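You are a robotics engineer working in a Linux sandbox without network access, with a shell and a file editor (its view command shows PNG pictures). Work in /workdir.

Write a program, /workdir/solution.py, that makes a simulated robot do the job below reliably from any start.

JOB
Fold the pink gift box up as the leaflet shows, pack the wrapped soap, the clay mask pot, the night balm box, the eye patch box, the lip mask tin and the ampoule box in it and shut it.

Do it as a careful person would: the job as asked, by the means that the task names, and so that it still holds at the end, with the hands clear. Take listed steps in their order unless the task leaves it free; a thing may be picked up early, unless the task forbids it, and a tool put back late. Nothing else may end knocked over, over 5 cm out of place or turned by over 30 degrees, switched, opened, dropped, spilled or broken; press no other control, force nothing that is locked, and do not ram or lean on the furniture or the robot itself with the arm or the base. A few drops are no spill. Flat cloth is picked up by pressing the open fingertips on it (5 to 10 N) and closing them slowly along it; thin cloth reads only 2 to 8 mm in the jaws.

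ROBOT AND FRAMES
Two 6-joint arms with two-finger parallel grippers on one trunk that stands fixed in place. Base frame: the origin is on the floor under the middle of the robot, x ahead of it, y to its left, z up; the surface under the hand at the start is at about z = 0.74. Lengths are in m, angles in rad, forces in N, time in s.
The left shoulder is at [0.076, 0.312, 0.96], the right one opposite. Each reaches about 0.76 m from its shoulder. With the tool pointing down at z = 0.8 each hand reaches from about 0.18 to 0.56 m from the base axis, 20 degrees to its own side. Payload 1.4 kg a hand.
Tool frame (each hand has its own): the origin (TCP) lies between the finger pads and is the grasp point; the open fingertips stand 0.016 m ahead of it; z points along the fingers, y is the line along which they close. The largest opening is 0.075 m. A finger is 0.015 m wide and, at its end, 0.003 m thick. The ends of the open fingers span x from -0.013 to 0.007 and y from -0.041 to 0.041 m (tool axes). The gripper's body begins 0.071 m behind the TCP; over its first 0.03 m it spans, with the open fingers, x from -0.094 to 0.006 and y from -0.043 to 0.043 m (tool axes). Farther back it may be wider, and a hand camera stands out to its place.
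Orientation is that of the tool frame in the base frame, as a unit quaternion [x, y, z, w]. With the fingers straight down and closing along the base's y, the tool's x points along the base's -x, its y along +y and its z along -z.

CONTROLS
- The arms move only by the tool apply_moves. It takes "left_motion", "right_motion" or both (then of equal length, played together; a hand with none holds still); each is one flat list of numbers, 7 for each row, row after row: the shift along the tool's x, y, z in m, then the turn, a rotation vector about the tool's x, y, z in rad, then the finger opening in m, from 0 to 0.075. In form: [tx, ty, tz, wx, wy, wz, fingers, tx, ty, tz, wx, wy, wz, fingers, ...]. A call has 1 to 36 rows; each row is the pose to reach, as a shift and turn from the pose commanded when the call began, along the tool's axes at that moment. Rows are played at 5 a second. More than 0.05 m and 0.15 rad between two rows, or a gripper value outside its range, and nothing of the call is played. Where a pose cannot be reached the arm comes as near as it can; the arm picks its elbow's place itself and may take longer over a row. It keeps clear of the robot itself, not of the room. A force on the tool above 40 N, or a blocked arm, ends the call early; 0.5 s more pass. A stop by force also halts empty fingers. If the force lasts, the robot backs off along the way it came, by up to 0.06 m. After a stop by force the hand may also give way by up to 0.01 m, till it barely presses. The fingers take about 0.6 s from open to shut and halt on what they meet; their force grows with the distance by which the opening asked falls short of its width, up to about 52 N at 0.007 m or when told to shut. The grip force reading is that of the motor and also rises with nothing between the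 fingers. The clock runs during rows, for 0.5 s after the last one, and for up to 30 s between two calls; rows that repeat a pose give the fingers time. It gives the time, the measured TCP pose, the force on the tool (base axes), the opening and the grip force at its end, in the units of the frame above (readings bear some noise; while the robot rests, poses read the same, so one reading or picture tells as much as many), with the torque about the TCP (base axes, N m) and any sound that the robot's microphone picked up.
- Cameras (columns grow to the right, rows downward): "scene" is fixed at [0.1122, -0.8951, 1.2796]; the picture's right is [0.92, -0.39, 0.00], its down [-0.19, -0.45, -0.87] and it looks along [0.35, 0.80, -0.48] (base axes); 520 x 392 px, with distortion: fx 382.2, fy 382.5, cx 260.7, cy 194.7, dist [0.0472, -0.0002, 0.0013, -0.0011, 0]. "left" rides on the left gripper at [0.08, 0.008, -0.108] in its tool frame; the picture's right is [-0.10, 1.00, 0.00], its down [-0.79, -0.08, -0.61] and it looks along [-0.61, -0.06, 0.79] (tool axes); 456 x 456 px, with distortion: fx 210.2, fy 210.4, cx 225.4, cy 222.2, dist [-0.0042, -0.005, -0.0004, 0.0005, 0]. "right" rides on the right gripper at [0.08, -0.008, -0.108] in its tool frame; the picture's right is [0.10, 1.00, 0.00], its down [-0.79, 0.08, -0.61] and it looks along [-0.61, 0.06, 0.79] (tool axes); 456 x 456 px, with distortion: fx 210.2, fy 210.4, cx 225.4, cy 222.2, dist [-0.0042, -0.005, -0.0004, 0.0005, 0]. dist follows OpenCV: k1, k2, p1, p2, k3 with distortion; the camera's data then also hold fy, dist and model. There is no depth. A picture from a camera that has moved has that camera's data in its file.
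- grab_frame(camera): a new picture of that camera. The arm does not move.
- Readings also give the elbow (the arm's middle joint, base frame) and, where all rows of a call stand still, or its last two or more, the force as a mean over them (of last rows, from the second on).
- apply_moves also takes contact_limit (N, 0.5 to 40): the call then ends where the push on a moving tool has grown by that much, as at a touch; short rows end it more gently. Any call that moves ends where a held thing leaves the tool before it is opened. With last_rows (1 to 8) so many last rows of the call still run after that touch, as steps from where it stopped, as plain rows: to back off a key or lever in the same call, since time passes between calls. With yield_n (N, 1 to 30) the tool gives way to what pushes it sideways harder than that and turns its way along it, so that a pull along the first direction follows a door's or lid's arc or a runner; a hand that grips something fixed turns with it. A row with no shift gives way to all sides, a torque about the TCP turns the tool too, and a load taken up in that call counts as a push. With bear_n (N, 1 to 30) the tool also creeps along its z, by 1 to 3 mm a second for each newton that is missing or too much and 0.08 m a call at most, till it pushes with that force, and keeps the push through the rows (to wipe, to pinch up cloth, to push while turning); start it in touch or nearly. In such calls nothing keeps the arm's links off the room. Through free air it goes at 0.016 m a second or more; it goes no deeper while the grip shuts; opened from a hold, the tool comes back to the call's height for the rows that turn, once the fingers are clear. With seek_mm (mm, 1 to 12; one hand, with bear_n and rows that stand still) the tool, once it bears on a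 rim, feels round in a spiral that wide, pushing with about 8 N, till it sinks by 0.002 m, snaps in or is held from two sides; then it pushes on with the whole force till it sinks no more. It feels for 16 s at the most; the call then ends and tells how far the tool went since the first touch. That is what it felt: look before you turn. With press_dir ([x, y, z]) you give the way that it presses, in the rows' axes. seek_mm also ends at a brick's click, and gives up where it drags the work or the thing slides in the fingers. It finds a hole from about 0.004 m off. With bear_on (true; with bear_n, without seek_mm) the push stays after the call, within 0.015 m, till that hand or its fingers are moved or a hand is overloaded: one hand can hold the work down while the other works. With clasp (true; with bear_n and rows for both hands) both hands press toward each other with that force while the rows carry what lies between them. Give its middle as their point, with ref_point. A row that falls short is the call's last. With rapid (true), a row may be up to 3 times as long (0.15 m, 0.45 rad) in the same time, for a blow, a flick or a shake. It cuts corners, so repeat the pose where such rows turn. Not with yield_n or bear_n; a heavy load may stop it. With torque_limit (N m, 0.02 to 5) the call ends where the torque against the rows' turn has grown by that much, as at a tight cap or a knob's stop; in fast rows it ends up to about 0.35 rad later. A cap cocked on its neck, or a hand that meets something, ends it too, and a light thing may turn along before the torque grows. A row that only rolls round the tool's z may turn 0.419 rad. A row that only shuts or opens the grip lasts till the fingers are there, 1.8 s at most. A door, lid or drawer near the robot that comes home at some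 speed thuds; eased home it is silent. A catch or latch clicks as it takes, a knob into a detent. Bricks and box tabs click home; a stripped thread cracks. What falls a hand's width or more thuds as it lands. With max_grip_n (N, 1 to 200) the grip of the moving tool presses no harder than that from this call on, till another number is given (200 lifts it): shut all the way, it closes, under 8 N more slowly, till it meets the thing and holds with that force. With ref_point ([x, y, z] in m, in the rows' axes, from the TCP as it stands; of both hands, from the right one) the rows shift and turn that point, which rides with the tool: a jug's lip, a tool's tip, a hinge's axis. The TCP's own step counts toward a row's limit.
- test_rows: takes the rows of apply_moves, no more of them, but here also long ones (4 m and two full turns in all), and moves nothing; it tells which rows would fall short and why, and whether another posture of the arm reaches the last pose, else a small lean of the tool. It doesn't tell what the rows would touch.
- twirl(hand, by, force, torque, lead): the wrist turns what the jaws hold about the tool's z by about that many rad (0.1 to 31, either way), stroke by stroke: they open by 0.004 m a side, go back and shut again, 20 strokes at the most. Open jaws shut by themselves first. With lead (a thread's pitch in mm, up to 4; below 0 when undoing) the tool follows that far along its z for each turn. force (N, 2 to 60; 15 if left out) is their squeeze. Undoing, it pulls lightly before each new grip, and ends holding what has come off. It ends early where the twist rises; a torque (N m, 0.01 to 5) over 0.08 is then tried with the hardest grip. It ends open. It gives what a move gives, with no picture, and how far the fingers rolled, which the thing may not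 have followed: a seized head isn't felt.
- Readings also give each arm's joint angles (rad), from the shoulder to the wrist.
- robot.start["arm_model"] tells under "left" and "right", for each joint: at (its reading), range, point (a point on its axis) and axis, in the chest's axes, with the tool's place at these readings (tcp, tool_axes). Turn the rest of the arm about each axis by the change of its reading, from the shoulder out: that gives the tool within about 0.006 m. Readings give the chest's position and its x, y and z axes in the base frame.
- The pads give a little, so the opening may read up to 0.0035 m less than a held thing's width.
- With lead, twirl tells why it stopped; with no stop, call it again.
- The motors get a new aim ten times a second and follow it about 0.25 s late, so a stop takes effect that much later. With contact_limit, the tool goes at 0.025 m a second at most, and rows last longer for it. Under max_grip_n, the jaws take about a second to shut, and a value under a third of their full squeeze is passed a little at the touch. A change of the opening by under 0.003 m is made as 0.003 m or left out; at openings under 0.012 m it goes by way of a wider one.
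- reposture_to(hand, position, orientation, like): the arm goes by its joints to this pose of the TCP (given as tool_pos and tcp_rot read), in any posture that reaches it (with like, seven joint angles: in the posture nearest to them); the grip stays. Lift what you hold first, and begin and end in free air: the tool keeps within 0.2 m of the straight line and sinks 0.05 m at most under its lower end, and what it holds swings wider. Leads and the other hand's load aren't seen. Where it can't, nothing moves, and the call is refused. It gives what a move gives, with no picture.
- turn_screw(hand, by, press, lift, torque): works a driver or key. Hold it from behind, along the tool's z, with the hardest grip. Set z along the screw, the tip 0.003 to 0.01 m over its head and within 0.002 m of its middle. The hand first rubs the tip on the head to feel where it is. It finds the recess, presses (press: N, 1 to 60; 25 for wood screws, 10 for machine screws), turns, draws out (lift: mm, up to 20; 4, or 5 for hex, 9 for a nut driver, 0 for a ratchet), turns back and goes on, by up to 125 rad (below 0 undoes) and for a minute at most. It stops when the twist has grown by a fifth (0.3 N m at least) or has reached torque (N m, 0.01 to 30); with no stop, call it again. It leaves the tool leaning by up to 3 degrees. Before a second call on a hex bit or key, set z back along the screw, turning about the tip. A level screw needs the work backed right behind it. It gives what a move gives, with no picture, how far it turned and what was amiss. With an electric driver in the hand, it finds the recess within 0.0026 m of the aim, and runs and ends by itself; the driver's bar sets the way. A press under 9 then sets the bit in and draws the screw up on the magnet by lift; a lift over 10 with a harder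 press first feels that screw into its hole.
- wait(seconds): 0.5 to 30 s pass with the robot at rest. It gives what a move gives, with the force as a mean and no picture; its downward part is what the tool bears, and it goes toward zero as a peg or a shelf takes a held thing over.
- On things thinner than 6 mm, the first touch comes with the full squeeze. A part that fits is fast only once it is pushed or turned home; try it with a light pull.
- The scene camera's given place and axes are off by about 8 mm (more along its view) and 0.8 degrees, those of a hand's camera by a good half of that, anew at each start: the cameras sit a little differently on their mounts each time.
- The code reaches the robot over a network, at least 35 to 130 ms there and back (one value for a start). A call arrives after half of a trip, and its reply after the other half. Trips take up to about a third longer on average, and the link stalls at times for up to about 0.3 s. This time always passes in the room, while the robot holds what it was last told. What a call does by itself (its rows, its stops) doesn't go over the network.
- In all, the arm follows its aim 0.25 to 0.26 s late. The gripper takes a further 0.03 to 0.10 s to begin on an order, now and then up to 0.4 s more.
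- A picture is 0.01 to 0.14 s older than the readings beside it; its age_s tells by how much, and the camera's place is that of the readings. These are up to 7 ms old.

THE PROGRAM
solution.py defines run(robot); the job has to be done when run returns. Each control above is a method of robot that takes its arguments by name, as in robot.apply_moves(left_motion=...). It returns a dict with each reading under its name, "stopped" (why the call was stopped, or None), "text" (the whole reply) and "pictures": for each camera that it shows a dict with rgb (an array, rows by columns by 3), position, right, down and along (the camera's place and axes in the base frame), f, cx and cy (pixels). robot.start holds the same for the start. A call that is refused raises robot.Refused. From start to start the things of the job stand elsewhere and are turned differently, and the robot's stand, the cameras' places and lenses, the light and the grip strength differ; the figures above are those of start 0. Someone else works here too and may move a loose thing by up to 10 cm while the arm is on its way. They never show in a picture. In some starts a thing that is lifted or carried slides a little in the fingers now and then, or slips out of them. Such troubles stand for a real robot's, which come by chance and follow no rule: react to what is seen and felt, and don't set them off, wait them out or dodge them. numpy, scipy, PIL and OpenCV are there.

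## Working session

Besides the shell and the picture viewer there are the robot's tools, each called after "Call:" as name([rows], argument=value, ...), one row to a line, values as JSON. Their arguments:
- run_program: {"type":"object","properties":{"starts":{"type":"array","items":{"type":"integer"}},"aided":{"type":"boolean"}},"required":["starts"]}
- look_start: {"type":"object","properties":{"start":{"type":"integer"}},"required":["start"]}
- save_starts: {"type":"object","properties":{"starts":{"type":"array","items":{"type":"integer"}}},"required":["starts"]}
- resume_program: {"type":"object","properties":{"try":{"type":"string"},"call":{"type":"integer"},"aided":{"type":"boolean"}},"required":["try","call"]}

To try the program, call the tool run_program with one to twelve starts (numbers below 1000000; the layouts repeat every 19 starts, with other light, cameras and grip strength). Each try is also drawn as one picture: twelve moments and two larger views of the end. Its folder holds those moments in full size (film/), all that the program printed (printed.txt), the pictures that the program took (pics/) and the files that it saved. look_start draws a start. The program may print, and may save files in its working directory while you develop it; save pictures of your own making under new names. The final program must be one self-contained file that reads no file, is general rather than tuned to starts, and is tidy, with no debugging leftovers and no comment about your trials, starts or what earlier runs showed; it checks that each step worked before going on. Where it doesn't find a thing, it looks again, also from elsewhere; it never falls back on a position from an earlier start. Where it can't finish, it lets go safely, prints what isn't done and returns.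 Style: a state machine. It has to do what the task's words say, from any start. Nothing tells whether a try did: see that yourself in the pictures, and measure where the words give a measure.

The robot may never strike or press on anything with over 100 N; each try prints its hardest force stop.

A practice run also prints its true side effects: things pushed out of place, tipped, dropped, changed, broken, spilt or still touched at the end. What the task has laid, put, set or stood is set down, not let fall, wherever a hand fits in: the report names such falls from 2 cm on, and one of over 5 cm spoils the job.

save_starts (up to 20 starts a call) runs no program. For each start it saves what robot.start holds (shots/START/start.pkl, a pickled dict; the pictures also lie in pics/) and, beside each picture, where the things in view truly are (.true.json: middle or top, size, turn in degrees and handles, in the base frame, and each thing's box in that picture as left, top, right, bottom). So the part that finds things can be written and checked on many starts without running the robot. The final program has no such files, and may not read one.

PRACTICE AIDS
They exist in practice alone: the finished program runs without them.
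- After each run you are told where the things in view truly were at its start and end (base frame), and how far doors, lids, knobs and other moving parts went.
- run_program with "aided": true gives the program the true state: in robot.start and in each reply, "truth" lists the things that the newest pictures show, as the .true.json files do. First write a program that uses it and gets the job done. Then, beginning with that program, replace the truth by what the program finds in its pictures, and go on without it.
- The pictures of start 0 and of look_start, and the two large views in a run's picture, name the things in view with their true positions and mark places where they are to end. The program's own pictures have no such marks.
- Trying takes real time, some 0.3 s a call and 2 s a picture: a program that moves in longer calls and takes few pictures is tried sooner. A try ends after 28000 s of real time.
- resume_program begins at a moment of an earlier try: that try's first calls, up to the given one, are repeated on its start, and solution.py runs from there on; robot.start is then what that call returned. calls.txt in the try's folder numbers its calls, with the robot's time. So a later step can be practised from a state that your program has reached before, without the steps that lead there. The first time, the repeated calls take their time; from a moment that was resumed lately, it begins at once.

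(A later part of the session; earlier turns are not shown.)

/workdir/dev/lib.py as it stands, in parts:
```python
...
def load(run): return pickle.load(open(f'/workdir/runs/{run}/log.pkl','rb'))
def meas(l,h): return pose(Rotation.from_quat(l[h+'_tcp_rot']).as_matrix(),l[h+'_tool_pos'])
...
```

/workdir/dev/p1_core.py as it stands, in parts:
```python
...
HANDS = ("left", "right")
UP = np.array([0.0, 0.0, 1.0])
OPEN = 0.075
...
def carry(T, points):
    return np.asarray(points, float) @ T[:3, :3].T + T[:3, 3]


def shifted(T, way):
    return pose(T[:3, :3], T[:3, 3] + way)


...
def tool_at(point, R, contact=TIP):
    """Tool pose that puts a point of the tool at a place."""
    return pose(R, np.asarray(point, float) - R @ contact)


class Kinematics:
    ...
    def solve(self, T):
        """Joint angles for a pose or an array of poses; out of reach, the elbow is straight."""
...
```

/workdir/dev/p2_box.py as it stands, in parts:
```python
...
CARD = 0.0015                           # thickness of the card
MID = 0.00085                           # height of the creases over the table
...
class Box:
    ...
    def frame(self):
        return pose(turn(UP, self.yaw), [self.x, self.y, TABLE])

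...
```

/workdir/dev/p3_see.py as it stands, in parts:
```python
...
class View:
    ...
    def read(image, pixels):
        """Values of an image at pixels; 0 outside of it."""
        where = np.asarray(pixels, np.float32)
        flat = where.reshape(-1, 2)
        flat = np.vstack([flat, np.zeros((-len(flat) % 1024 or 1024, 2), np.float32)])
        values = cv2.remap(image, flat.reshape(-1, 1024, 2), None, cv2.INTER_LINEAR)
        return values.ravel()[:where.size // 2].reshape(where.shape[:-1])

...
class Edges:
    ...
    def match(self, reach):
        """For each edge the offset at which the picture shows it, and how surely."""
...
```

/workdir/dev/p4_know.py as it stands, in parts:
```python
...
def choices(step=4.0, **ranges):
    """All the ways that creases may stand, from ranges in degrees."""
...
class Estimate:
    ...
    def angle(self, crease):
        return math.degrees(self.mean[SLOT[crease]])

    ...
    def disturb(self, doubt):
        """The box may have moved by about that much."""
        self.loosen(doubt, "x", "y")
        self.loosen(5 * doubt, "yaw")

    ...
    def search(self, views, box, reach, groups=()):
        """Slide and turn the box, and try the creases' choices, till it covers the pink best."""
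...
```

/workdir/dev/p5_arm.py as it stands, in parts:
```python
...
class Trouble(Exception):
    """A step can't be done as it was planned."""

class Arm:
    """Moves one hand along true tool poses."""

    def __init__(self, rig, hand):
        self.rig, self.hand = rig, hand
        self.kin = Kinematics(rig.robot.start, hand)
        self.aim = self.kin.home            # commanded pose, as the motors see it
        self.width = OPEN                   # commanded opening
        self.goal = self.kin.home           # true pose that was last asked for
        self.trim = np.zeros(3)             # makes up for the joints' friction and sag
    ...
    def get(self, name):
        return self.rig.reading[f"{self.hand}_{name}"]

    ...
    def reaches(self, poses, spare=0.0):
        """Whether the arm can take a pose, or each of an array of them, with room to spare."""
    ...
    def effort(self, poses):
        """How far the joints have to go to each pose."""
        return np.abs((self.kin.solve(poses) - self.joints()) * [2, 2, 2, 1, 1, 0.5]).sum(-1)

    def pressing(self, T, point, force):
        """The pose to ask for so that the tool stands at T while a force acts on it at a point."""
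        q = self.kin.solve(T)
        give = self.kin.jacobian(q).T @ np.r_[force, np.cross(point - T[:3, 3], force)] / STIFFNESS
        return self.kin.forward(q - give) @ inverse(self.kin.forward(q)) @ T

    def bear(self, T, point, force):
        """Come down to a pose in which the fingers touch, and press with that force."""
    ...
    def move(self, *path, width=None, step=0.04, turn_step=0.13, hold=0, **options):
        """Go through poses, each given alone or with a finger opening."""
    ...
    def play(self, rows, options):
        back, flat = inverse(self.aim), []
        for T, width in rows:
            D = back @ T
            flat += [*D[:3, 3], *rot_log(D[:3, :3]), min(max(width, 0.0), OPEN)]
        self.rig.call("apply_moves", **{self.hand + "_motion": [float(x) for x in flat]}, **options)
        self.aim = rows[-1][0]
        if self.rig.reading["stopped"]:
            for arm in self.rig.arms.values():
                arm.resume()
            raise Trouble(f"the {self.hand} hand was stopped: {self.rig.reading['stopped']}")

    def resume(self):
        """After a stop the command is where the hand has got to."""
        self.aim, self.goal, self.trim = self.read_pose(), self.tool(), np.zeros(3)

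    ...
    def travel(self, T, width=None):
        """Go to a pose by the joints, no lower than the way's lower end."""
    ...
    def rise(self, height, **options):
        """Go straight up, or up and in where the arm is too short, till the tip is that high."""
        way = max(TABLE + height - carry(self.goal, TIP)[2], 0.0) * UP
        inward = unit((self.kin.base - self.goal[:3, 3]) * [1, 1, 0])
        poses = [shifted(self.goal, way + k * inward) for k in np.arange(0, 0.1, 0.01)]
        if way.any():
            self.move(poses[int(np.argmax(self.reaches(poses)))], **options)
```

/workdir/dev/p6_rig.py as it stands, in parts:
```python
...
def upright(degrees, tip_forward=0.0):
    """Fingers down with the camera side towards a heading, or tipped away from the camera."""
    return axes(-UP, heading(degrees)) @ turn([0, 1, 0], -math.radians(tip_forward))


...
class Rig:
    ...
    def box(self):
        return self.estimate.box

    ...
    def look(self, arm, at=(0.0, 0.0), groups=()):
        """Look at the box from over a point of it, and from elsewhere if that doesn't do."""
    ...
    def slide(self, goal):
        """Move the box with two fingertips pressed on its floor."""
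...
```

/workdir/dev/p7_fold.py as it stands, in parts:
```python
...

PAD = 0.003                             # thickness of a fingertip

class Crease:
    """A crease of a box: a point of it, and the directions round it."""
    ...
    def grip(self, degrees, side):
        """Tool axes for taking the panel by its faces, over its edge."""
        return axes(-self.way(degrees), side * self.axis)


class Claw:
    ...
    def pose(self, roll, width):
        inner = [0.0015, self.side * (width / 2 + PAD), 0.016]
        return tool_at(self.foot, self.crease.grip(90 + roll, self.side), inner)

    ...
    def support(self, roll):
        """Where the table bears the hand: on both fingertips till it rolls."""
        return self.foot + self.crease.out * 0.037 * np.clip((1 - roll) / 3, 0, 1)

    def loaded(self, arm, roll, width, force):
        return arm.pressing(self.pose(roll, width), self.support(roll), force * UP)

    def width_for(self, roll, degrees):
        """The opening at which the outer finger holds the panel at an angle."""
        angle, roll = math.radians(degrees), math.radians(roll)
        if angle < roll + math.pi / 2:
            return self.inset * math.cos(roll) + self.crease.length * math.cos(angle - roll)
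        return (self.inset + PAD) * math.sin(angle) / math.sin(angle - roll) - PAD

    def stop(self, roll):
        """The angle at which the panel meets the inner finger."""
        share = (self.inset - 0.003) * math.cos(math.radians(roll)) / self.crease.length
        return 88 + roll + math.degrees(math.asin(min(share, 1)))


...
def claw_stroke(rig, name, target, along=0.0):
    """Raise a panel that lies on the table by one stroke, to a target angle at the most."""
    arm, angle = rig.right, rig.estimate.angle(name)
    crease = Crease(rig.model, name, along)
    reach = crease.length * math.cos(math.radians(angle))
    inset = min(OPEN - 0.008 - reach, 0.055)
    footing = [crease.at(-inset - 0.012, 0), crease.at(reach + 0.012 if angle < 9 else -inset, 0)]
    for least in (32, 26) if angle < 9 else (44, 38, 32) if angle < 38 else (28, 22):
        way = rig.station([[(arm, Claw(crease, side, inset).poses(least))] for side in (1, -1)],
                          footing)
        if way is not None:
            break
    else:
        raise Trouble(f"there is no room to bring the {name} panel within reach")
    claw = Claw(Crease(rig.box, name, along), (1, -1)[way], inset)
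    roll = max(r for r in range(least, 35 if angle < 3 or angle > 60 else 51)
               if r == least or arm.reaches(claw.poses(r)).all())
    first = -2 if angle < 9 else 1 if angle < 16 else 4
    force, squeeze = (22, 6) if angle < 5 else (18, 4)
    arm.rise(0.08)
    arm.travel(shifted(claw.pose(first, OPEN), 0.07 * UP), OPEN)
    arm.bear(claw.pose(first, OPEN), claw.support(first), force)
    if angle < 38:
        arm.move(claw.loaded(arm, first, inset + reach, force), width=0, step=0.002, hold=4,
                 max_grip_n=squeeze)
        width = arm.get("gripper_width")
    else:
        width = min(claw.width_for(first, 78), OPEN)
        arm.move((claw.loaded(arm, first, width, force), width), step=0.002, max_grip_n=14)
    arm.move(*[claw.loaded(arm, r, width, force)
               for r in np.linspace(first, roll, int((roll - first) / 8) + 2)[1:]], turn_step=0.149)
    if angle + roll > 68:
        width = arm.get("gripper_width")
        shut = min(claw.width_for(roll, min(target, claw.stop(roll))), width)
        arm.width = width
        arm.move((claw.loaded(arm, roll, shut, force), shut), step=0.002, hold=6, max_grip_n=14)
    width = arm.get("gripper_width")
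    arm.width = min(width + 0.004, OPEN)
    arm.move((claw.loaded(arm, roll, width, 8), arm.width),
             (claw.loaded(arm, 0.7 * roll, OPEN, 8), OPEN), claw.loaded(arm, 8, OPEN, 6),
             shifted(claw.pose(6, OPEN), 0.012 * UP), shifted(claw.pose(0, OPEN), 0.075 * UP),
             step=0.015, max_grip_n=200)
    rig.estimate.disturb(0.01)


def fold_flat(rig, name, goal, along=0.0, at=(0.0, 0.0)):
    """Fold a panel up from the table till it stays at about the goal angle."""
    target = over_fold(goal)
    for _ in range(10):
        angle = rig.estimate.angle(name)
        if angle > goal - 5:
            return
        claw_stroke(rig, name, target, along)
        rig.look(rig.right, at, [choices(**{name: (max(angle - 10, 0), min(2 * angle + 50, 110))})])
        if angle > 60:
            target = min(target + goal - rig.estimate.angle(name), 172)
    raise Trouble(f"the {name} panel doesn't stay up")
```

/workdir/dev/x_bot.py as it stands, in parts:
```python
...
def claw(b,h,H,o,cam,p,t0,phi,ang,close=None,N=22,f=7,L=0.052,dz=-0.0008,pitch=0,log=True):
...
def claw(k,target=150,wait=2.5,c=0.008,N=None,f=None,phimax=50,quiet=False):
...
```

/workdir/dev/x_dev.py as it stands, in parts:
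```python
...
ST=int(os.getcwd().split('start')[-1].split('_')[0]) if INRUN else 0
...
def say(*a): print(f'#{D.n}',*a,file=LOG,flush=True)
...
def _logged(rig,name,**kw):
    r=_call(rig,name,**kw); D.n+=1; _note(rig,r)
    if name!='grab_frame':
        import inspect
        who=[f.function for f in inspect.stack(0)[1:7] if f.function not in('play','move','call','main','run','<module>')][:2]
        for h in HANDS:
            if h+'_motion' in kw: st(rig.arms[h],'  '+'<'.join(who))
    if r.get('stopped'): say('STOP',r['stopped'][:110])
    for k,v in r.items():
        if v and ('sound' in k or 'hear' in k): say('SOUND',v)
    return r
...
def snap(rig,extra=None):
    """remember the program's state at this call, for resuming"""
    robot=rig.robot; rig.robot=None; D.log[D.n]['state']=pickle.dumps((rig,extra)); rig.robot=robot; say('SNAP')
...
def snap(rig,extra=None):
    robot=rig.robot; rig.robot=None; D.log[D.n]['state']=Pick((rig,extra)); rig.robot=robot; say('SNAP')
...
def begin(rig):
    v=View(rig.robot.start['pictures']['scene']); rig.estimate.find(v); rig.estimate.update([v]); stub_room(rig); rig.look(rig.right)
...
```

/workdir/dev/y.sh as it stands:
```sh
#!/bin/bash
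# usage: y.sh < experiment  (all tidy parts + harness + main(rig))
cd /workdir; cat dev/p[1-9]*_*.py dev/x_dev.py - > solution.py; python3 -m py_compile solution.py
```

```bash
cd /workdir; awk -F'[# ]' '$2>=14&&$2<=48||$2>=72&&$2<=92||$2>=116' runs/026_start0/log.txt | grep -v "travel<\|rise<\|settle<" | cut -c1-150 | sed 's/claw_stroke<fold_flat/cs/;s/<claw_stroke//'; echo;  awk -F'[# ]' '$2>=57&&$2<=90||$2>=121' runs/026_start14/log.txt | grep -v "travel<\|rise<\|settle<" | cut -c1-150| sed 's/claw_stroke<fold_flat/cs/;s/<claw_stroke//'
```

```text
#14 LOOK True 0.69 at 0.416 -0.205 4 err [-1.1 -1.1 -0. ] near 4/5 0.3s
#16   bear r tip [ 297 -214   14] err [-1  1  1] w 74.6 g 0 F [ 0 -1  4] [417 -202 0 y4 t0] near=5
#18   bear r tip [ 291 -217   -2] err [ 8 18  7] w 74.4 g 0 F [ 5  0 26] [417 -202 0 y4 t0] near=5
#19   cs r tip [ 296 -218   -2] err [ 7 18  7] w 65.3 g 9 F [-3  0 26] [415 -202 0 y4 t0] near=5
#20   cs r tip [ 310 -218   21] err [-31   8  31] w 55.6 g 2 F [-5  3 12] [416 -202 0 y4 t0] near=61
#21   cs r tip [ 301 -214   75] err [ 3  1 -2] w 74.9 g 0 F [ 0 -1 -2] [419 -205 0 y4 t0] near=26
#25 LOOK True 0.65 at 0.417 -0.207 4 err [-2.4 -0.3 -0.3] near 23/26 0.4s
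#27   bear<slide r tip [ 414 -207   17] err [-3  0  3] w 74.9 g 0 F [0 0 3] [419 -205 0 y4 t0] near=26
#29   bear<slide r tip [ 416 -208   -1] err [7 9 6] w 74.9 g 0 F [-3 -1 17] [419 -205 0 y4 t0] near=26
#30   slide<station r tip [ 409 -211    0] err [37  6  8] w 74.4 g 0 F [ 8 -4 21] [419 -205 0 y4 t0] near=26
#31   slide<station r tip [ 402 -209    1] err [30  8  8] w 74.1 g 0 F [ 8 -5 22] [413 -203 0 y4 t0] near=26
#32   slide<station r tip [ 398 -210    9] err [ 1 -3 -4] w 74.9 g 0 F [ 3 -1 -2] [412 -203 0 y4 t0] near=26
#36 LOOK True 0.73 at 0.410 -0.205 4 err [-2.  -0.4 -0.3] near 23/26 0.2s
#38   bear r tip [ 294 -216   17] err [-2 -2  1] w 74.9 g 0 F [ 0 -2  2] [412 -203 0 y4 t0] near=26
#40   bear r tip [ 290 -218    2] err [10 13  5] w 74.6 g 0 F [ 0  0 21] [412 -203 0 y4 t0] near=26
#41   cs r tip [ 295 -218    2] err [10 13  6] w 66.0 g 4 F [ 0  0 22] [411 -203 0 y4 t0] near=26
#42   cs r tip [ 310 -218   21] err [-23   5  24] w 53.3 g 3 F [-5  1 10] [412 -203 0 y4 t0] near=76
#43   cs r tip [ 300 -212   76] err [ 4  2 -1] w 74.9 g 0 F [ 3 -1  0] [415 -203 0 y4 t0] near=34
#47 LOOK True 0.65 at 0.413 -0.206 4 err [-1.7 -1.1 -0.4] near 31/34 0.4s
#72   bear r tip [ 321 -212   18] err [-1 -1  1] w 74.9 g 0 F [0 0 2] [403 -201 0 y4 t0] near=73
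#74   bear r tip [ 317 -214    2] err [11 14  6] w 74.9 g 0 F [ 0 -1 21] [403 -201 0 y4 t0] near=73
#75   cs r tip [ 321 -214    2] err [11 15  7] w 68.4 g 0 F [-2 -2 21] [402 -202 0 y4 t0] near=77
#76   cs r tip [ 331 -214   19] err [-17   8  18] w 67.9 g 0 F [ 1  0 17] [402 -201 0 y4 t0] near=98
#77   cs r tip [ 341 -215   10] err [-28   7  23] w 26.8 g 2 F [-1  1 11] [402 -202 0 y4 t0] near=145 nfe=-15 nbe=-15
#78   cs r tip [ 325 -210   75] err [ 3  1 -1] w 74.6 g 0 F [ 4  1 -1] [400 -202 0 y4 t0] near=80 nfe=-1 nbe=-1
#82 LOOK True 0.63 at 0.399 -0.205 4 err [-1.1 -1.   0. ] near 84/80 0.3s
#84   bear r tip [ 319 -212   18] err [-2  0  1] w 74.6 g 0 F [0 0 2] [400 -202 0 y4 t0] near=80 nfe=-1 nbe=-1
#86   bear r tip [ 315 -216    2] err [11 13  6] w 74.6 g 0 F [-1  1 22] [400 -202 0 y4 t0] near=80 nfe=-1 nbe=-1
#87   cs r tip [ 319 -214    2] err [11 15  6] w 67.9 g 0 F [-2 -1 25] [400 -202 0 y4 t0] near=80 nfe=-1 nbe=-1
#88   cs r tip [ 328 -215   20] err [-18   8  19] w 69.7 g 0 F [-2  1 15] [400 -202 0 y4 t0] near=95 nfe=-1 nbe=-1
#89   cs r tip [ 341 -216    9] err [-29   5  23] w 24.2 g 3 F [-4  0 11] [402 -203 0 y4 t0] near=148 nfe=-23 nbe=-23
#90   cs r tip [ 324 -211   74] err [ 3  1 -2] w 74.9 g 0 F [ 3  0 -2] [400 -203 0 y4 t0] near=84 nfe=-6 nbe=-6
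#116 LOOK True 0.49 at 0.407 -0.198 5 err [ 2.7 -0.3 -0.4] near 86/83 far 21/19 nfe 0/-6? nbe -1/-6? 0.4s
#118   bear r tip [ 520 -188   19] err [-2 -1  3] w 74.9 g 0 F [0 0 2] [404 -196 0 y5 t0] far=19
#120   bear r tip [ 519 -186    0] err [ 7 -9 13] w 74.9 g 0 F [-2 -2 21] [404 -196 0 y5 t0] far=19
#121   cs r tip [ 516 -186   -1] err [ 9 -7 13] w 60.6 g 8 F [-1 -1 22] [404 -196 0 y5 t0] far=20
#122   cs r tip [ 514 -187   14] err [53  2 31] w 52.8 g 1 F [-4 -1  4] [401 -196 0 y6 t0] far=45
#122 STOP stopped in row 5 (right hand): the force on the tool passed its limit at 40 N (the readings are from after the
#122 TROUBLE the right hand was stopped: stopped in row 5 (right hand): the force on the tool passed its limit at 40 N (the readings are from after th

#57 LOOK True 0.51 at 0.377 -0.117 1 err [-3.2  4.8 -0.2] near 17/18 0.1s
#59   bear r tip [ 262 -120   16] err [ 1 -2  0] w 75.0 g 0 F [0 1 2] [380 -120 0 y1 t0] near=18
#61   bear r tip [ 260 -118    2] err [16 -8  5] w 74.9 g 0 F [ 0  0 24] [380 -120 0 y1 t0] near=18
#62   cs r tip [ 262 -119    2] err [14 -8  6] w 67.3 g 8 F [-2  1 24] [379 -120 0 y1 t0] near=18
#63   cs r tip [ 279 -117   13] err [-18  -9  16] w 32.4 g 0 F [-5 -2  7] [392 -120 0 y0 t0] near=22
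#64   cs r tip [ 261 -115   73] err [ 1  2 -4] w 75.0 g 0 F [ 2  0 -2] [393 -120 0 y0 t0] near=17
#68 LOOK True 0.61 at 0.391 -0.119 -0 err [-2.4  2.8 -0.4] near 17/17 0.4s
#70   bear<slide r tip [ 391 -120   14] err [ 0 -1  1] w 75.0 g 0 F [-1  0  3] [393 -120 0 y0 t0] near=17
#71   bear<slide r tip [ 388 -119   -1] err [10 -2  6] w 74.8 g 0 F [-1  0 17] [393 -120 0 y0 t0] near=17
#72   slide<station r tip [ 379 -131   -1] err [32 17  7] w 74.3 g 0 F [ 6  6 18] [387 -126 0 y0 t0] near=17
#73   slide<station r tip [ 374 -136    0] err [27 12  7] w 74.2 g 0 F [ 3  8 19] [383 -130 0 y0 t0] near=17
#74   slide<station r tip [ 372 -139   10] err [ 1  0 -4] w 75.0 g 0 F [ 0  0 -3] [382 -131 0 y0 t0] near=17
#78 LOOK True 0.53 at 0.380 -0.129 -0 err [-1.7  3.8 -0.4] near 17/17 0.1s
#80   bear r tip [ 266 -130   17] err [ 2 -3  1] w 75.0 g 0 F [0 0 2] [382 -131 0 y0 t0] near=17
#83   bear r tip [ 262 -126    2] err [15 -6  5] w 75.0 g 0 F [ 1  0 23] [382 -131 0 y0 t0] near=17
#84   cs r tip [ 265 -127    2] err [12 -7  5] w 67.4 g 8 F [-2  0 21] [382 -131 0 y0 t0] near=18
#85   cs r tip [ 278 -127   19] err [-23  -9  22] w 46.1 g 7 F [0 1 8] [396 -132 0 y-1 t0] near=46
#86   cs r tip [ 263 -124   74] err [-1  3 -3] w 74.6 g 0 F [ 2  0 -3] [392 -132 0 y0 t0] near=22
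#90 LOOK True 0.60 at 0.390 -0.131 -1 err [-2.   2.8 -0.7] near 21/22 0.4s
#121 LOOK True 0.52 at 0.375 -0.158 1 err [-1.8  4.3  0.5] near 24/25 0.2s
#123   bear r tip [ 262 -160   16] err [ 1 -3  0] w 74.8 g 0 F [0 0 2] [377 -160 0 y0 t0] near=25
#125   bear r tip [ 259 -157    2] err [15 -8  4] w 74.8 g 0 F [ 1  1 20] [377 -160 0 y0 t0] near=25
#126   cs r tip [ 262 -157    2] err [12 -8  5] w 66.8 g 6 F [-2 -1 20] [376 -160 0 y1 t0] near=26
#127   cs r tip [ 277 -156   18] err [-24  -8  22] w 48.2 g 0 F [-6 -3  9] [392 -162 0 y-1 t0] near=61
#128   cs r tip [ 275 -156   21] err [-50  -9  48] w 45.8 g 3 F [0 1 2] [393 -162 0 y-1 t0] near=61
#128 STOP stopped in row 1 (right hand): the held thing left the tool; the commanded pose is now the measured one
#128 TROUBLE the right hand was stopped: stopped in row 1 (right hand): the held thing left the tool; the commanded pose is now the measured one
```

```bash
cd /workdir
cp dev/p7_fold.py dev/old_claw.py
cat > dev/e_scrape.py <<'EOF'
def pin(rig,arm,uv,N=20):
    point=carry(rig.box.frame(),[*uv,CARD]); best=None
    ways=[(d,t) for t in (0,10,20,30) for d in range(0,360,10)]
    P=np.array([tool_at(point,upright(d,t)) for d,t in ways]); ok=arm.reaches(P,0.008)&arm.reaches([shifted(T,0.07*UP) for T in P])
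    cost=np.abs(arm.kin.solve(P)[:,5])+[abs(t-20)*0.02 for d,t in ways]+100*~ok; k=np.argmin(cost); say('pin',ways[k],ok[k])
    arm.rise(0.1); arm.travel(shifted(P[k],0.08*UP),OPEN); arm.bear(P[k],point,N)
def scrape(rig,arm,name,tilt,along=0.0,c=0.012,top=45,w=0.03,side=None):
    cr=Crease(rig.box,name,along); L=cr.length; t0=rig.estimate.angle(name)
    def at(a,z,side): return tool_at(cr.point+a*cr.out+(z-MID)*UP,cr.grip(90-tilt,side),[0.0015,-side*w/2,0.016-0.003*np.tan(np.radians(tilt))*-1])
    if side is None:
        side=min((1,-1),key=lambda s: arm.effort(at(L,0,s))+100*~arm.reaches([at(L+0.008,0,s),at(L+0.008,0.05,s),at(-0.035,0.016,s)]).all())
    say('reach',arm.reaches([at(L+0.008,0,side),at(L+0.008,0.05,side),at(-0.035,0.016,side)]))
    e=L*np.cos(np.radians(t0)); T=at(e+0.008,0,side); tip=cr.point+(e+0.01)*cr.out
    arm.travel(shifted(T,0.07*UP),w); arm.bear(T,tip,4)
    arm.move(arm.pressing(at(e-c,0,side),tip,4*UP),step=0.005,hold=1)
    path=[at(L*np.cos(t)-c,(L*np.sin(t)-L*np.sin(np.radians(t0)))*0.95,side) for t in np.radians(np.linspace(t0,top,5)[1:])]
    arm.move(*path[:2]); arm.trim=arm.trim*[1,1,0]; arm.move(*path[2:])
    return at,side,cr
EOF
cat dev/e_scrape.py - <<'EOF' | dev/y.sh
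def main(rig):
    begin(rig); L,R=rig.left,rig.right
    if ST%19==0: rig.slide(np.array([0.39,-0.19,0.0]))
    snap(rig,1)
    for name,uv,tilt in (('near',(0.03,0.07),{0:10,14:0,5:18}[ST]),('far',(-0.03,0.07),{0:0,14:0,5:8}[ST])):
        R.travel(shifted(R.goal,np.array([0,-0.08,0.0])))
        pin(rig,L,uv)
        at,side,cr=scrape(rig,R,name,tilt,along=0.03*(1 if name=='far' else -1))
        R.move(at(0.01,0.037,side),at(-0.01,0.037,side),step=0.008)
        R.move(*[at(0.038*np.cos(t),0.038*np.sin(t),side) for t in np.radians([120,135,145,152])],step=0.008,hold=5)
        R.move(at(-0.02,0.045,side),at(0.0,0.07,side),step=0.015); L.rise(0.1); L.travel(shifted(L.goal,np.array([-0.05,0.1,0.03])))
        rig.estimate.disturb(0.01); rig.look(R,groups=[choices(**{name:(0,110)})])
EOF
```

```text
(no output)
```

Call:
run_program(starts=[0,14], aided=true)

```text
start 0: the program ran to its end; ended at 91 s after 58 calls; force stops 0; side effects: none; picture: runs/027_start0/film.png
truly, at the start (base frame, m): pink gift box middle [0.423, -0.202, 0.741], turned -176.0 degrees; wrapped soap middle [0.517, 0.177, 0.755], turned -103.0 degrees; pink gift box inside top [0.423, -0.203, 0.742], turned -176.0 degrees; clay mask pot middle [0.505, 0.088, 0.755], turned -86.0 degrees; night balm box middle [0.585, 0.077, 0.755], turned -104.0 degrees; eye patch box middle [0.438, 0.188, 0.754], turned -94.0 degrees; lip mask tin middle [0.426, 0.099, 0.753], turned -107.0 degrees; ampoule box middle [0.597, 0.166, 0.753], turned -95.0 degrees; pink gift box right front ear middle [0.294, -0.11, 0.741], turned to -0.0 degrees (shut 90.0, open 0.0); pink gift box inner wall middle [0.411, -0.045, 0.741], turned to -0.0 degrees (shut 90.0, open 0.0);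 pink gift box wall top middle [0.414, -0.073, 0.741], turned to -0.0 degrees (shut 90.0, open 0.0); pink gift box front wall middle [0.416, -0.101, 0.741], turned to -0.0 degrees (shut 90.0, open 0.0); pink gift box right side middle [0.301, -0.211, 0.741], turned to 0.0 degrees (shut 90.0, open 0.0); pink gift box right back ear middle [0.309, -0.31, 0.741], turned to 0.0 degrees (shut 90.0, open 0.0); pink gift box left front ear middle [0.537, -0.092, 0.741], turned to -0.0 degrees (shut 90.0, open 0.0); pink gift box back wall middle [0.43, -0.302, 0.741], turned to -0.0 degrees (shut 90.0, open 0.0)
truly, at the end (base frame, m): pink gift box middle [0.399, -0.186, 0.741], turned -176.0 degrees; wrapped soap middle [0.517, 0.177, 0.755], turned -103.0 degrees; pink gift box inside top [0.4, -0.188, 0.742], turned -176.0 degrees; clay mask pot middle [0.505, 0.088, 0.755], turned -86.0 degrees; night balm box middle [0.585, 0.077, 0.755], turned -104.0 degrees; eye patch box middle [0.438, 0.188, 0.754], turned -94.0 degrees; lip mask tin middle [0.426, 0.099, 0.753], turned -107.0 degrees; pink gift box right front ear middle [0.271, -0.094, 0.741], turned to 0.0 degrees (shut 90.0, open 0.0); pink gift box back wall middle [0.406, -0.287, 0.741], turned to -0.0 degrees (shut 90.0, open 0.0); pink gift box inner wall middle [0.389, -0.03, 0.741], turned to -0.0 degrees (shut 90.0, open 0.0); pink gift box left side middle [0.521, -0.178, 0.741], turned to 0.0 degrees (shut 90.0, open 0.0); pink gift box wall top middle [0.39, -0.058, 0.741], turned to 0.0 degrees (shut 90.0, open 0.0); pink gift box front wall middle [0.392, -0.086, 0.741], turned to -0.0 degrees (shut 90.0, open 0.0); pink gift box left back ear middle [0.528, -0.278, 0.741], turned to 0.1 degrees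 (shut 90.0, open 0.0); pink gift box right side middle [0.278, -0.195, 0.741], turned to 0.0 degrees (shut 90.0, open 0.0); pink gift box left front ear middle [0.514, -0.077, 0.741], turned to 0.0 degrees (shut 90.0, open 0.0)
truly, parts that move: pink gift box right front ear turns from 90 (shut) to 0 (open) degrees: -0 at the start, -0 to -0 on the way, 0 at the end; pink gift box inner wall turns from 90 (shut) to 0 (open) degrees: -0 at the start, -0 to -0 on the way, -0 at the end; pink gift box wall top turns from 90 (shut) to 0 (open) degrees: -0 at the start, -0 to -0 on the way, 0 at the end; pink gift box front wall turns from 90 (shut) to 0 (open) degrees: -0 at the start, -0 to 0.1 on the way, -0 at the end; pink gift box right side turns from 90 (shut) to 0 (open) degrees: 0 at the start, 0 to 0 on the way, 0 at the end; pink gift box right back ear turns from 90 (shut) to 0 (open) degrees: 0 at the start, 0 to 0.1 on the way, 0.1 at the end; pink gift box left front ear turns from 90 (shut) to 0 (open) degrees: -0 at the start, -0 to -0 on the way, 0 at the end; pink gift box back wall turns from 90 (shut) to 0 (open) degrees: -0 at the start, -0 to -0 on the way, -0 at the end

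start 14: the program ran to its end; ended at 71 s after 47 calls; force stops 0; side effects: none; picture: runs/027_start14/film.png
truly, at the start (base frame, m): pink gift box middle [0.397, -0.091, 0.741], turned -179.0 degrees; wrapped soap middle [0.524, 0.278, 0.755], turned -104.0 degrees; pink gift box inside top [0.397, -0.092, 0.742], turned -179.0 degrees; clay mask pot middle [0.51, 0.189, 0.755], turned -87.0 degrees; night balm box middle [0.589, 0.177, 0.755], turned -105.0 degrees; eye patch box middle [0.445, 0.29, 0.754], turned -95.0 degrees; lip mask tin middle [0.431, 0.201, 0.753], turned -108.0 degrees; ampoule box middle [0.603, 0.266, 0.753], turned -96.0 degrees; pink gift box right front ear middle [0.273, 0.008, 0.741], turned to -0.0 degrees (shut 90.0, open 0.0); pink gift box right side middle [0.275, -0.094, 0.741], turned to 0.0 degrees (shut 90.0, open 0.0); pink gift box front wall middle [0.395, 0.01, 0.741], turned to -0.0 degrees (shut 90.0, open 0.0); pink gift box wall top middle [0.394, 0.038, 0.741], turned to -0.0 degrees (shut 90.0, open 0.0); pink gift box inner wall middle [0.393, 0.066, 0.741], turned to -0.0 degrees (shut 90.0, open 0.0); pink gift box right back ear middle [0.277, -0.193, 0.741], turned to 0.0 degrees (shut 90.0, open 0.0); pink gift box back wall middle [0.399, -0.191, 0.741], turned to -0.0 degrees (shut 90.0, open 0.0); pink gift box left front ear middle [0.516, 0.014, 0.741], turned to -0.0 degrees (shut 90.0, open 0.0)
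truly, at the end (base frame, m): pink gift box middle [0.394, -0.088, 0.741], turned -178.0 degrees; wrapped soap middle [0.524, 0.278, 0.755], turned -104.0 degrees; pink gift box inside top [0.394, -0.089, 0.742], turned -178.0 degrees; clay mask pot middle [0.51, 0.189, 0.755], turned -87.0 degrees; night balm box middle [0.589, 0.177, 0.755], turned -105.0 degrees; eye patch box middle [0.445, 0.29, 0.754], turned -95.0 degrees; lip mask tin middle [0.431, 0.201, 0.753], turned -108.0 degrees; pink gift box right front ear middle [0.269, 0.01, 0.741], turned to 0.0 degrees (shut 90.0, open 0.0); pink gift box inner wall middle [0.389, 0.069, 0.741], turned to 0.0 degrees (shut 90.0, open 0.0); pink gift box back wall middle [0.397, -0.189, 0.741], turned to 0.0 degrees (shut 90.0, open 0.0); pink gift box wall top middle [0.39, 0.041, 0.741], turned to 0.0 degrees (shut 90.0, open 0.0); pink gift box left side middle [0.516, -0.085, 0.741], turned to 0.0 degrees (shut 90.0, open 0.0); pink gift box front wall middle [0.391, 0.012, 0.741], turned to -0.0 degrees (shut 90.0, open 0.0); pink gift box left back ear middle [0.519, -0.185, 0.741], turned to 0.0 degrees (shut 90.0, open 0.0); pink gift box left front ear middle [0.513, 0.017, 0.741], turned to 0.0 degrees (shut 90.0, open 0.0); pink gift box right side middle [0.272, -0.092, 0.741], turned to 0.0 degrees (shut 90.0, open 0.0)
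truly, parts that move: pink gift box right front ear turns from 90 (shut) to 0 (open) degrees: -0 at the start, -0 to -0 on the way, 0 at the end; pink gift box right side turns from 90 (shut) to 0 (open) degrees: 0 at the start, 0 to 0 on the way, 0 at the end; pink gift box front wall turns from 90 (shut) to 0 (open) degrees: -0 at the start, -0 to -0 on the way, -0 at the end; pink gift box wall top turns from 90 (shut) to 0 (open) degrees: -0 at the start, -0 to -0 on the way, 0 at the end; pink gift box inner wall turns from 90 (shut) to 0 (open) degrees: -0 at the start, -0 to -0 on the way, 0 at the end; pink gift box right back ear turns from 90 (shut) to 0 (open) degrees: 0 at the start, 0 to 0 on the way, 0 at the end; pink gift box back wall turns from 90 (shut) to 0 (open) degrees: -0 at the start, -0 to -0 on the way, 0 at the end; pink gift box left front ear turns from 90 (shut) to 0 (open) degrees: -0 at the start, -0 to -0 on the way, 0 at the end
```

```bash
cd /workdir; cat > dev/tr.sh <<'EOF'
#!/bin/bash
# tr.sh run from to : trace without travel lines
awk -F'[# ]' -v a=${2:-0} -v b=${3:-9999} '$2>=a&&$2<=b' /workdir/runs/$1/log.txt | grep -v "  travel\|  rise\|  settle" | cut -c1-${4:-160} | sed 's/<[a-z_]* / /; s/  */ /g; s/\[ /[/g'
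EOF
chmod +x dev/tr.sh; dev/tr.sh 027_start0 4; echo; dev/tr.sh 027_start14 4
```

```text
#5 bear r tip [421 -204 16] err [-1 -1 2] w 74.9 g 0 F [0 0 3] [423 -202 0 y4 t0] 
#7 bear r tip [421 -205 0] err [0 4 6] w 74.9 g 0 F [1 -2 14] [423 -202 0 y4 t0] 
#8 slide r tip [400 -196 -1] err [26 -4 3] w 74.9 g 0 F [7 -3 18] [408 -194 0 y4 t0] 
#9 slide r tip [394 -192 -1] err [19 0 4] w 74.9 g 0 F [8 -3 19] [402 -190 0 y4 t0] 
#10 slide r tip [391 -192 9] err [1 -2 -4] w 74.9 g 0 F [0 0 -4] [401 -190 0 y4 t0] 
#14 LOOK True 0.64 at 0.400 -0.192 3 err [-0.6 0.2 -0.7] 0.1s
#14 SNAP
#15 pin (130, 20) True
#17 bear l tip [426 -120 16] err [0 0 3] w 74.9 g 0 F [-1 1 2] [401 -190 0 y4 t0] 
#19 bear l tip [423 -115 -4] err [17 -19 23] w 74.9 g 0 F [-1 0 27] [401 -190 0 y4 t0] 
#19 reach [True True True]
#21 bear r tip [258 -229 16] err [-3 0 1] w 29.6 g 0 F [-1 0 2] [402 -190 0 y4 t0] 
#23 bear r tip [260 -229 2] err [2 -2 0] w 29.6 g 0 F [-1 1 3] [402 -190 0 y4 t0] 
#24 scrape r tip [261 -230 0] err [-17 -5 -1] w 30.2 g 2 F [-9 3 18] [402 -190 0 y4 t0] 
#25 scrape r tip [288 -224 20] err [3 3 -2] w 29.6 g 0 F [-1 1 -2] [402 -190 0 y4 t0] 
#26 scrape r tip [300 -224 37] err [4 2 -1] w 29.6 g 0 F [0 1 -3] [402 -190 0 y4 t0] 
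#27 _run_code r tip [319 -224 40] err [-12 0 0] w 29.6 g 0 F [-4 -1 1] [402 -190 0 y4 t0] 
#28 _run_code r tip [319 -224 40] err [-36 -1 20] w 29.6 g 0 F [-3 0 1] [402 -190 0 y4 t0] 
#29 _run_code r tip [289 -223 92] err [-32 2 19] w 29.6 g 0 F [4 1 0] [402 -190 0 y4 t0] 
#35 LOOK True 0.72 at 0.401 -0.191 4 err [0.4 -0.9 -0.5] 0.5s
#36 pin (130, 20) True
#38 bear l tip [364 -122 16] err [-2 1 3] w 74.9 g 0 F [0 0 2] [400 -188 0 y4 t0] 
#40 bear l tip [363 -119 -4] err [16 -21 20] w 74.9 g 0 F [-3 1 28] [400 -188 0 y4 t0] 
#41 bear l tip [365 -120 -2] err [17 -23 22] w 74.9 g 0 F [-2 0 24] [400 -188 0 y4 t0] 
#41 reach [True True True]
#43 bear r tip [504 -215 35] err [-39 -1 23] w 30.2 g 0 F [-1 0 1] [400 -188 0 y4 t0] 
#46 bear r tip [539 -215 -1] err [0 2 4] w 30.2 g 0 F [-6 0 8] [400 -188 0 y4 t0] 
#47 scrape r tip [537 -215 0] err [19 4 5] w 29.6 g 0 F [4 -1 8] [400 -188 0 y4 t0] 
#48 scrape r tip [520 -216 14] err [1 -1 -5] w 30.2 g 0 F [6 0 -2] [400 -188 0 y4 t0] 
#49 scrape r tip [507 -216 29] err [-1 -1 -6] w 30.2 g 0 F [6 1 -2] [400 -188 0 y4 t0] 
#50 _run_code r tip [468 -218 31] err [-5 0 -6] w 30.2 g 0 F [6 0 -2] [400 -188 0 y4 t0] 
#51 _run_code r tip [446 -220 13] err [-4 0 -5] w 30.2 g 0 F [4 0 -2] [400 -188 0 y4 t0] 
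#52 _run_code r tip [485 -217 68] err [2 1 -2] w 30.2 g 0 F [-5 -1 1] [400 -188 0 y4 t0] 
#58 LOOK True 0.67 at 0.398 -0.188 4 err [-1.5 -0.2 -0.2] 0.6s

#4 pin (140, 20) True
#6 bear l tip [423 -17 16] err [-2 1 2] w 75.0 g 0 F [0 -1 2] [397 -91 0 y1 t0] 
#8 bear l tip [419 -16 -4] err [18 -19 16] w 74.8 g 0 F [-1 3 25] [397 -91 0 y1 t0] 
#8 reach [True True True]
#10 bear r tip [386 -152 68] err [130 -33 56] w 29.6 g 0 F [0 0 2] [397 -91 0 y1 t0] 
#13 bear r tip [385 -158 57] err [130 -40 59] w 28.3 g 0 F [8 -11 11] [397 -91 0 y1 t0] 
#14 scrape r tip [381 -164 54] err [105 -47 56] w 29.2 g 0 F [4 -2 4] [397 -91 0 y1 t0] 
#15 scrape r tip [370 -169 70] err [90 -51 51] w 29.6 g 0 F [2 1 -3] [397 -91 0 y1 t0] 
#16 scrape r tip [373 -180 85] err [82 -62 50] w 29.6 g 0 F [0 0 -3] [397 -91 0 y1 t0] 
#17 _run_code r tip [387 -211 89] err [62 -93 52] w 29.6 g 0 F [-5 -1 1] [397 -91 0 y1 t0] 
#18 _run_code r tip [396 -231 70] err [47 -114 52] w 29.6 g 0 F [0 1 2] [397 -91 0 y1 t0] 
#19 _run_code r tip [383 -205 120] err [67 -87 50] w 29.6 g 0 F [1 0 -4] [397 -91 0 y1 t0] 
#25 LOOK True 0.65 at 0.396 -0.091 1 err [0.8 0. -0.9] 0.5s
#26 pin (130, 20) True
#28 bear l tip [363 -20 16] err [-2 1 3] w 75.0 g 0 F [0 0 2] [395 -89 0 y2 t0] 
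#30 bear l tip [360 -18 -3] err [16 -19 14] w 74.6 g 0 F [1 4 27] [395 -89 0 y2 t0] 
#30 reach [True True True]
#32 bear r tip [500 -344 59] err [-38 -224 47] w 29.6 g 0 F [-1 0 3] [395 -89 0 y2 t0] 
#35 bear r tip [535 -119 -2] err [2 5 4] w 29.5 g 0 F [2 1 11] [395 -89 0 y2 t0] 
#36 scrape r tip [531 -118 -1] err [19 6 5] w 29.2 g 0 F [7 0 7] [395 -89 0 y2 t0] 
#37 scrape r tip [515 -121 14] err [1 -1 -5] w 29.6 g 0 F [6 2 -2] [395 -89 0 y2 t0] 
#38 scrape r tip [501 -122 30] err [-1 -1 -5] w 29.6 g 0 F [6 1 -2] [395 -89 0 y2 t0] 
#39 _run_code r tip [463 -123 32] err [-4 -2 -5] w 29.6 g 0 F [4 1 -2] [395 -90 0 y2 t0] 
#40 _run_code r tip [452 -122 26] err [8 -1 8] w 29.6 g 0 F [5 2 -2] [395 -90 0 y2 t0] 
#41 _run_code r tip [490 -121 82] err [13 0 12] w 29.6 g 0 F [-6 -2 0] [395 -90 0 y2 t0] 
#47 LOOK True 0.62 at 0.393 -0.085 1 err [-0.7 4.7 -0.6] 0.6s
```

```bash
cd /workdir; cat > dev/t9.py <<'EOF'
exec(open('/workdir/dev/lib.py').read())
for run,ns in (('027_start0',(27,28)),('027_start14',(9,10,40))):
    L=load(run)
    for n in ns:
        l=L[n]['last']; print(n,[x for x in l['text'].split('\n') if not x.split(':')[0].startswith(('left_','right_','time','chest','truth'))][:4], [k for k in l if not k.startswith(('left','right'))])
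        for h in HANDS: print(h,np.round(l[h+'_joint angles'],2),meas(l,h)[:3,3],meas(l,h)[:3,0])
EOF
python3 dev/t9.py | cut -c1-700
```

```text
27 ['right hand out of reach, approached as far as the arm can: row 4 (row 4: the arm would meet the other arm; short by 0.008 m and 0.0 rad)', "right joints allow a turn about the tool's z of: [0.0, -0.873]"] ['stopped', 'text', 'time', 'chest position', 'chest axes', 'taken']
left [ 0.85  1.2   0.    0.87  0.74  1.57 -0.03] [ 0.419 -0.112  0.751] [-0.601  0.73  -0.326]
right [ 0.49  0.19  0.    2.45  0.33  1.64 -1.14] [ 0.317 -0.221  0.797] [ 0.054 -0.998 -0.013]
28 ['right hand out of reach, approached as far as the arm can: row 1 (row 1: the arm would meet the other arm; short by 0.005 m and 0.0 rad)', "right joints allow a turn about the tool's z of: [0.0, -0.873]"] ['stopped', 'text', 'time', 'chest position', 'chest axes', 'taken']
left [ 0.85  1.2   0.    0.87  0.74  1.57 -0.03] [ 0.419 -0.112  0.751] [-0.601  0.73  -0.326]
right [ 0.49  0.19  0.    2.45  0.33  1.64 -1.14] [ 0.317 -0.221  0.797] [ 0.054 -0.998 -0.013]
9 ['right hand out of reach, approached as far as the arm can: row 6 (row 6: the arm would meet the other arm; short by 0.007 m and 0.052 rad)', "right joints allow a turn about the tool's z of: [1.745, -0.175]"] ['stopped', 'text', 'time', 'chest position', 'chest axes', 'taken']
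left [0.71 0.88 0.   1.5  0.43 1.55 0.02] [ 0.415 -0.012  0.751] [-0.727  0.604 -0.327]
right [0.41 0.48 0.   1.62 0.98 1.59 0.3 ] [ 0.384 -0.147  0.881] [-0.991 -0.115 -0.072]
10 ["right joints allow a turn about the tool's z of: [1.745, -0.349]"] ['stopped', 'text', 'time', 'chest position', 'chest axes', 'taken']
left [0.71 0.88 0.   1.5  0.43 1.55 0.02] [ 0.415 -0.012  0.751] [-0.727  0.604 -0.327]
right [0.42 0.56 0.   1.72 0.78 1.59 0.3 ] [ 0.386 -0.144  0.826] [-0.99  -0.121 -0.079]
40 ['right hand out of reach, approached as far as the arm can: row 4 (row 4: the arm would meet the other arm; short by 0.006 m and 0.0 rad)', "right joints allow a turn about the tool's z of: [0.0, 0.0]"] ['stopped', 'text', 'time', 'chest position', 'chest axes', 'taken']
left [ 0.81  0.75  0.    1.74  0.32  1.53 -0.06] [ 0.357 -0.015  0.751] [-0.61   0.723 -0.325]
right [0.35 0.68 0.   1.7  0.68 1.59 1.92] [ 0.453 -0.116  0.788] [-0.002  1.     0.011]
```

View /workdir/runs/027_start14/film.png

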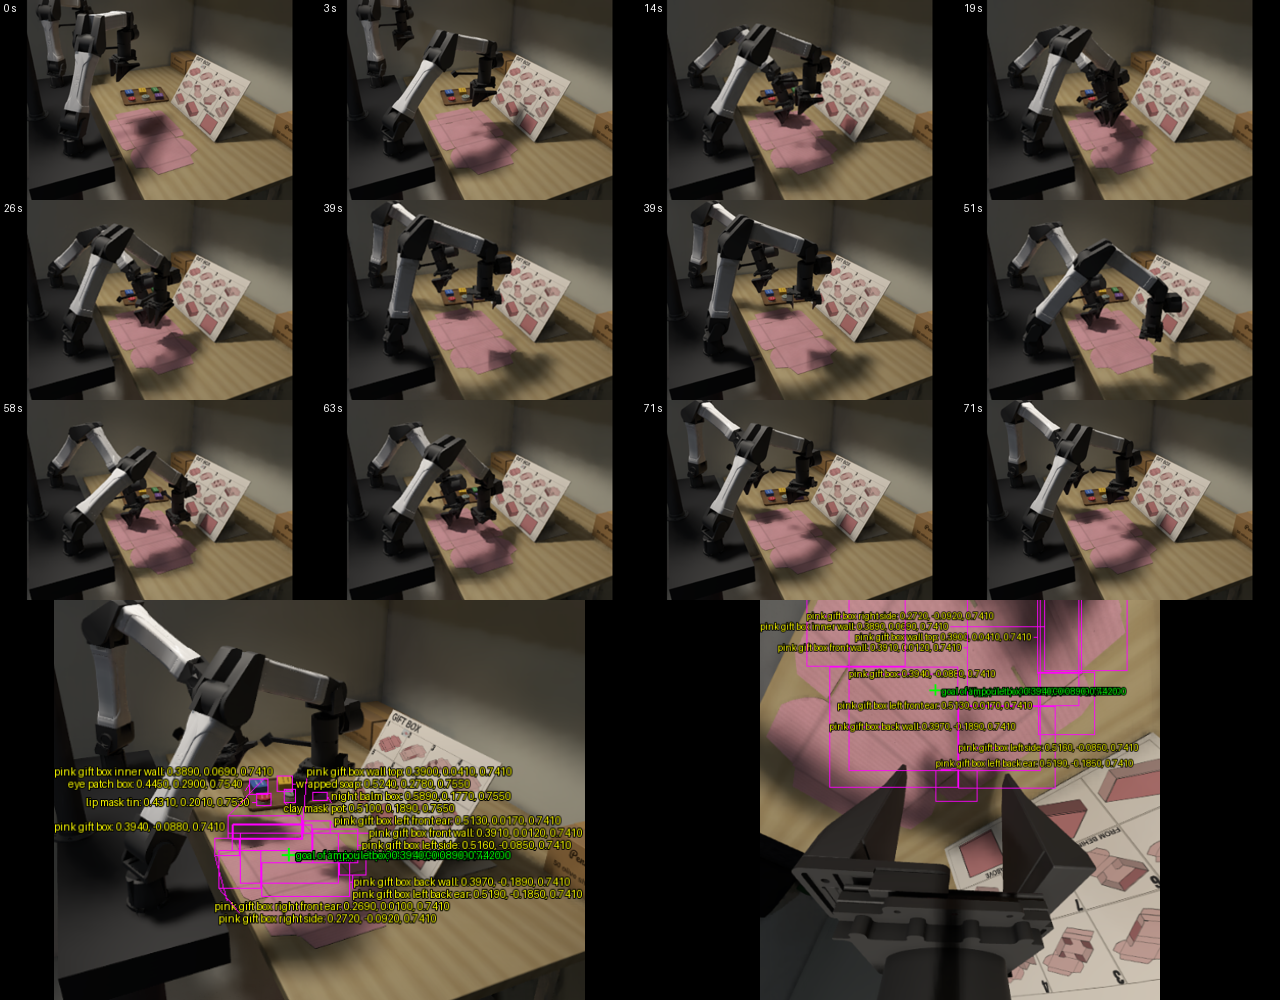

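```bash
cd /workdir
python3 - <<'EOF'
s=open('dev/p5_arm.py').read()
s=s.replace('''class Arm:
''','''class Halt(Trouble):
    """The robot didn't play a move to its end."""


class Arm:
''')
s=s.replace('''        if self.rig.reading["stopped"]:
            for arm in self.rig.arms.values():
                arm.resume()
            raise Trouble(f"the {self.hand} hand was stopped: {self.rig.reading['stopped']}")
''','''        stopped = self.rig.reading["stopped"]
        if stopped or "out of reach" in self.rig.reading["text"]:
            for arm in self.rig.arms.values() if stopped else [self]:
                arm.resume()
            raise Halt(f"the {self.hand} hand was stopped: {stopped or 'out of reach'}")
''')
s+='''
    def let_go(self):
        """From wherever the hand is, open it and draw it back."""
        for _ in range(3):
            try:
                self.resume()
                self.move(width=OPEN, hold=2, max_grip_n=200)
                self.move(shifted(self.goal, -0.02 * self.goal[:3, 2]))
                self.rise(0.09)
                return
            except Halt:
                continue
'''
open('dev/p5_arm.py','w').write(s)
s=open('dev/x_dev.py').read()
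s=s.replace("    if r.get('stopped'): say(","    if name=='apply_moves' and 'out of reach' in r['text']: say('SHORT',[x for x in r['text'].split('\\n') if 'out of reach' in x][0][55:])\n    if r.get('stopped'): say(")
open('dev/x_dev.py','w').write(s)
s=open('dev/p7_fold.py').read()
a=s.index('    def width_for'); b=s.index('    def stop(')
s=s[:a]+'''    def steepness(self, roll, first, angle):
        """The panel's angle less the roll, if its edge stays on the finger from a first roll on."""
        length = self.crease.length
        rise = self.inset * (math.sin(math.radians(roll)) - math.sin(math.radians(first)))
        share = math.sin(math.radians(min(angle - first, 90))) + rise / length
        return min(math.degrees(math.asin(min(share, 1))), max(angle - first, 55))

    def width_for(self, roll, degrees):
        """The opening at which the outer finger holds the panel at an angle."""
        angle, roll = math.radians(degrees), math.radians(roll)
        if angle < roll + math.pi / 2:
            return self.inset * math.cos(roll) + self.crease.length * math.cos(angle - roll)
        return (self.inset + PAD) * math.sin(angle) / math.sin(angle - roll) - PAD

'''+s[b:]
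a=s.index('    first = -2 if'); b=s.index('def fold_flat')
s=s[:a]+'''    first = -2 if angle < 9 else 1 if angle < 16 else 4
    force = FORCE

    def grasp(roll, width):
        return claw.loaded(arm, roll, width, force), width
    rolls = np.linspace(first, roll, int((roll - first) / 8) + 2)
    widths = [claw.width_for(r, r + claw.steepness(r, first, angle)) - BITE - BITE2 * (r - first)
              for r in rolls]
    arm.rise(0.08)
    arm.travel(shifted(claw.pose(first, OPEN), 0.07 * UP), OPEN)
    arm.bear(claw.pose(first, OPEN), claw.support(first), force)
    arm.move(grasp(first, widths[0]), step=0.002, hold=1, max_grip_n=14)
    arm.move(*map(grasp, rolls[1:], widths[1:]), turn_step=0.149)
    if claw.steepness(roll, first, angle) > 45:
        shut = min(claw.width_for(roll, min(target, claw.stop(roll))), widths[-1])
        arm.move(grasp(roll, shut), step=0.002, hold=6)
    width = arm.get("gripper_width")
    arm.width = min(width + 0.006, OPEN)
    arm.move((claw.loaded(arm, roll, width, 8), arm.width),
             (claw.loaded(arm, 0.7 * roll, OPEN, 8), OPEN), claw.loaded(arm, 8, OPEN, 6),
             shifted(claw.pose(6, OPEN), 0.012 * UP), shifted(claw.pose(0, OPEN), 0.075 * UP),
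             step=0.015, max_grip_n=200)


'''+s[b:]
s=s.replace("OPEN - 0.008 - reach","OPEN - 0.006 - reach")
s=s.replace('''        claw_stroke(rig, name, target, along)
''','''        try:
            claw_stroke(rig, name, target, along)
        except Halt:
            rig.right.let_go()
        rig.estimate.disturb(0.01)
''')
s=s.replace("PAD = 0.003 ","FORCE, BITE, BITE2 = 14, 0.004, 0.00005\nPAD = 0.003 ")
open('dev/p7_fold.py','w').write(s)
EOF
cat > dev/cl.py <<'EOF'
import sys,glob,re
# summary of claw strokes
for d in sorted(glob.glob(f'/workdir/runs/{sys.argv[1]}_*')):
    print('==',d[-12:]); cur=''; name=''
    for l in open(d+'/log.txt'):
        if 'FOLD' in l: name=''.join(w[0] if i or len(l.split())>3 else w for i,w in enumerate(l.split()[2:])); print(l.strip())
        m=re.match(r'#(\d+) +(\S+) (\w) tip.* w (\S+) g (\S+) F \[(.*?)\] \[(\S+) (\S+)',l)
        if m and m[2].startswith(('claw_stroke','swing','pinch')):
            a=re.search(r' '+name+r'=(\S+)',l); cur+=f" | {a[1] if a else '.'} w{float(m[4]):.0f} g{m[5]} z{m[6].split()[2]} x{m[7]}"
        if 'STOP' in l or 'SHORT' in l or 'TROUBLE' in l: cur+=' '+l.split(None,1)[1][:5]+l.strip()[30:75]
        if 'LOOK' in l:
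            p=l.split(); a=re.search(r' '+name+r' (\S+)',l); print(p[0],cur or ' (look)','=>',a[1] if a else 0,p[2][0],p[3],*p[5:8]); cur=''
    print(cur)
EOF
dev/y.sh <<'EOF'
def main(rig):
    begin(rig)
    for n in ('near','far'):
        say('FOLD',n)
        try: fold_flat(rig,n,88)
        except Trouble as e: say('TROUBLE',e)
        snap(rig,n)
EOF
```

```text
(no output)
```

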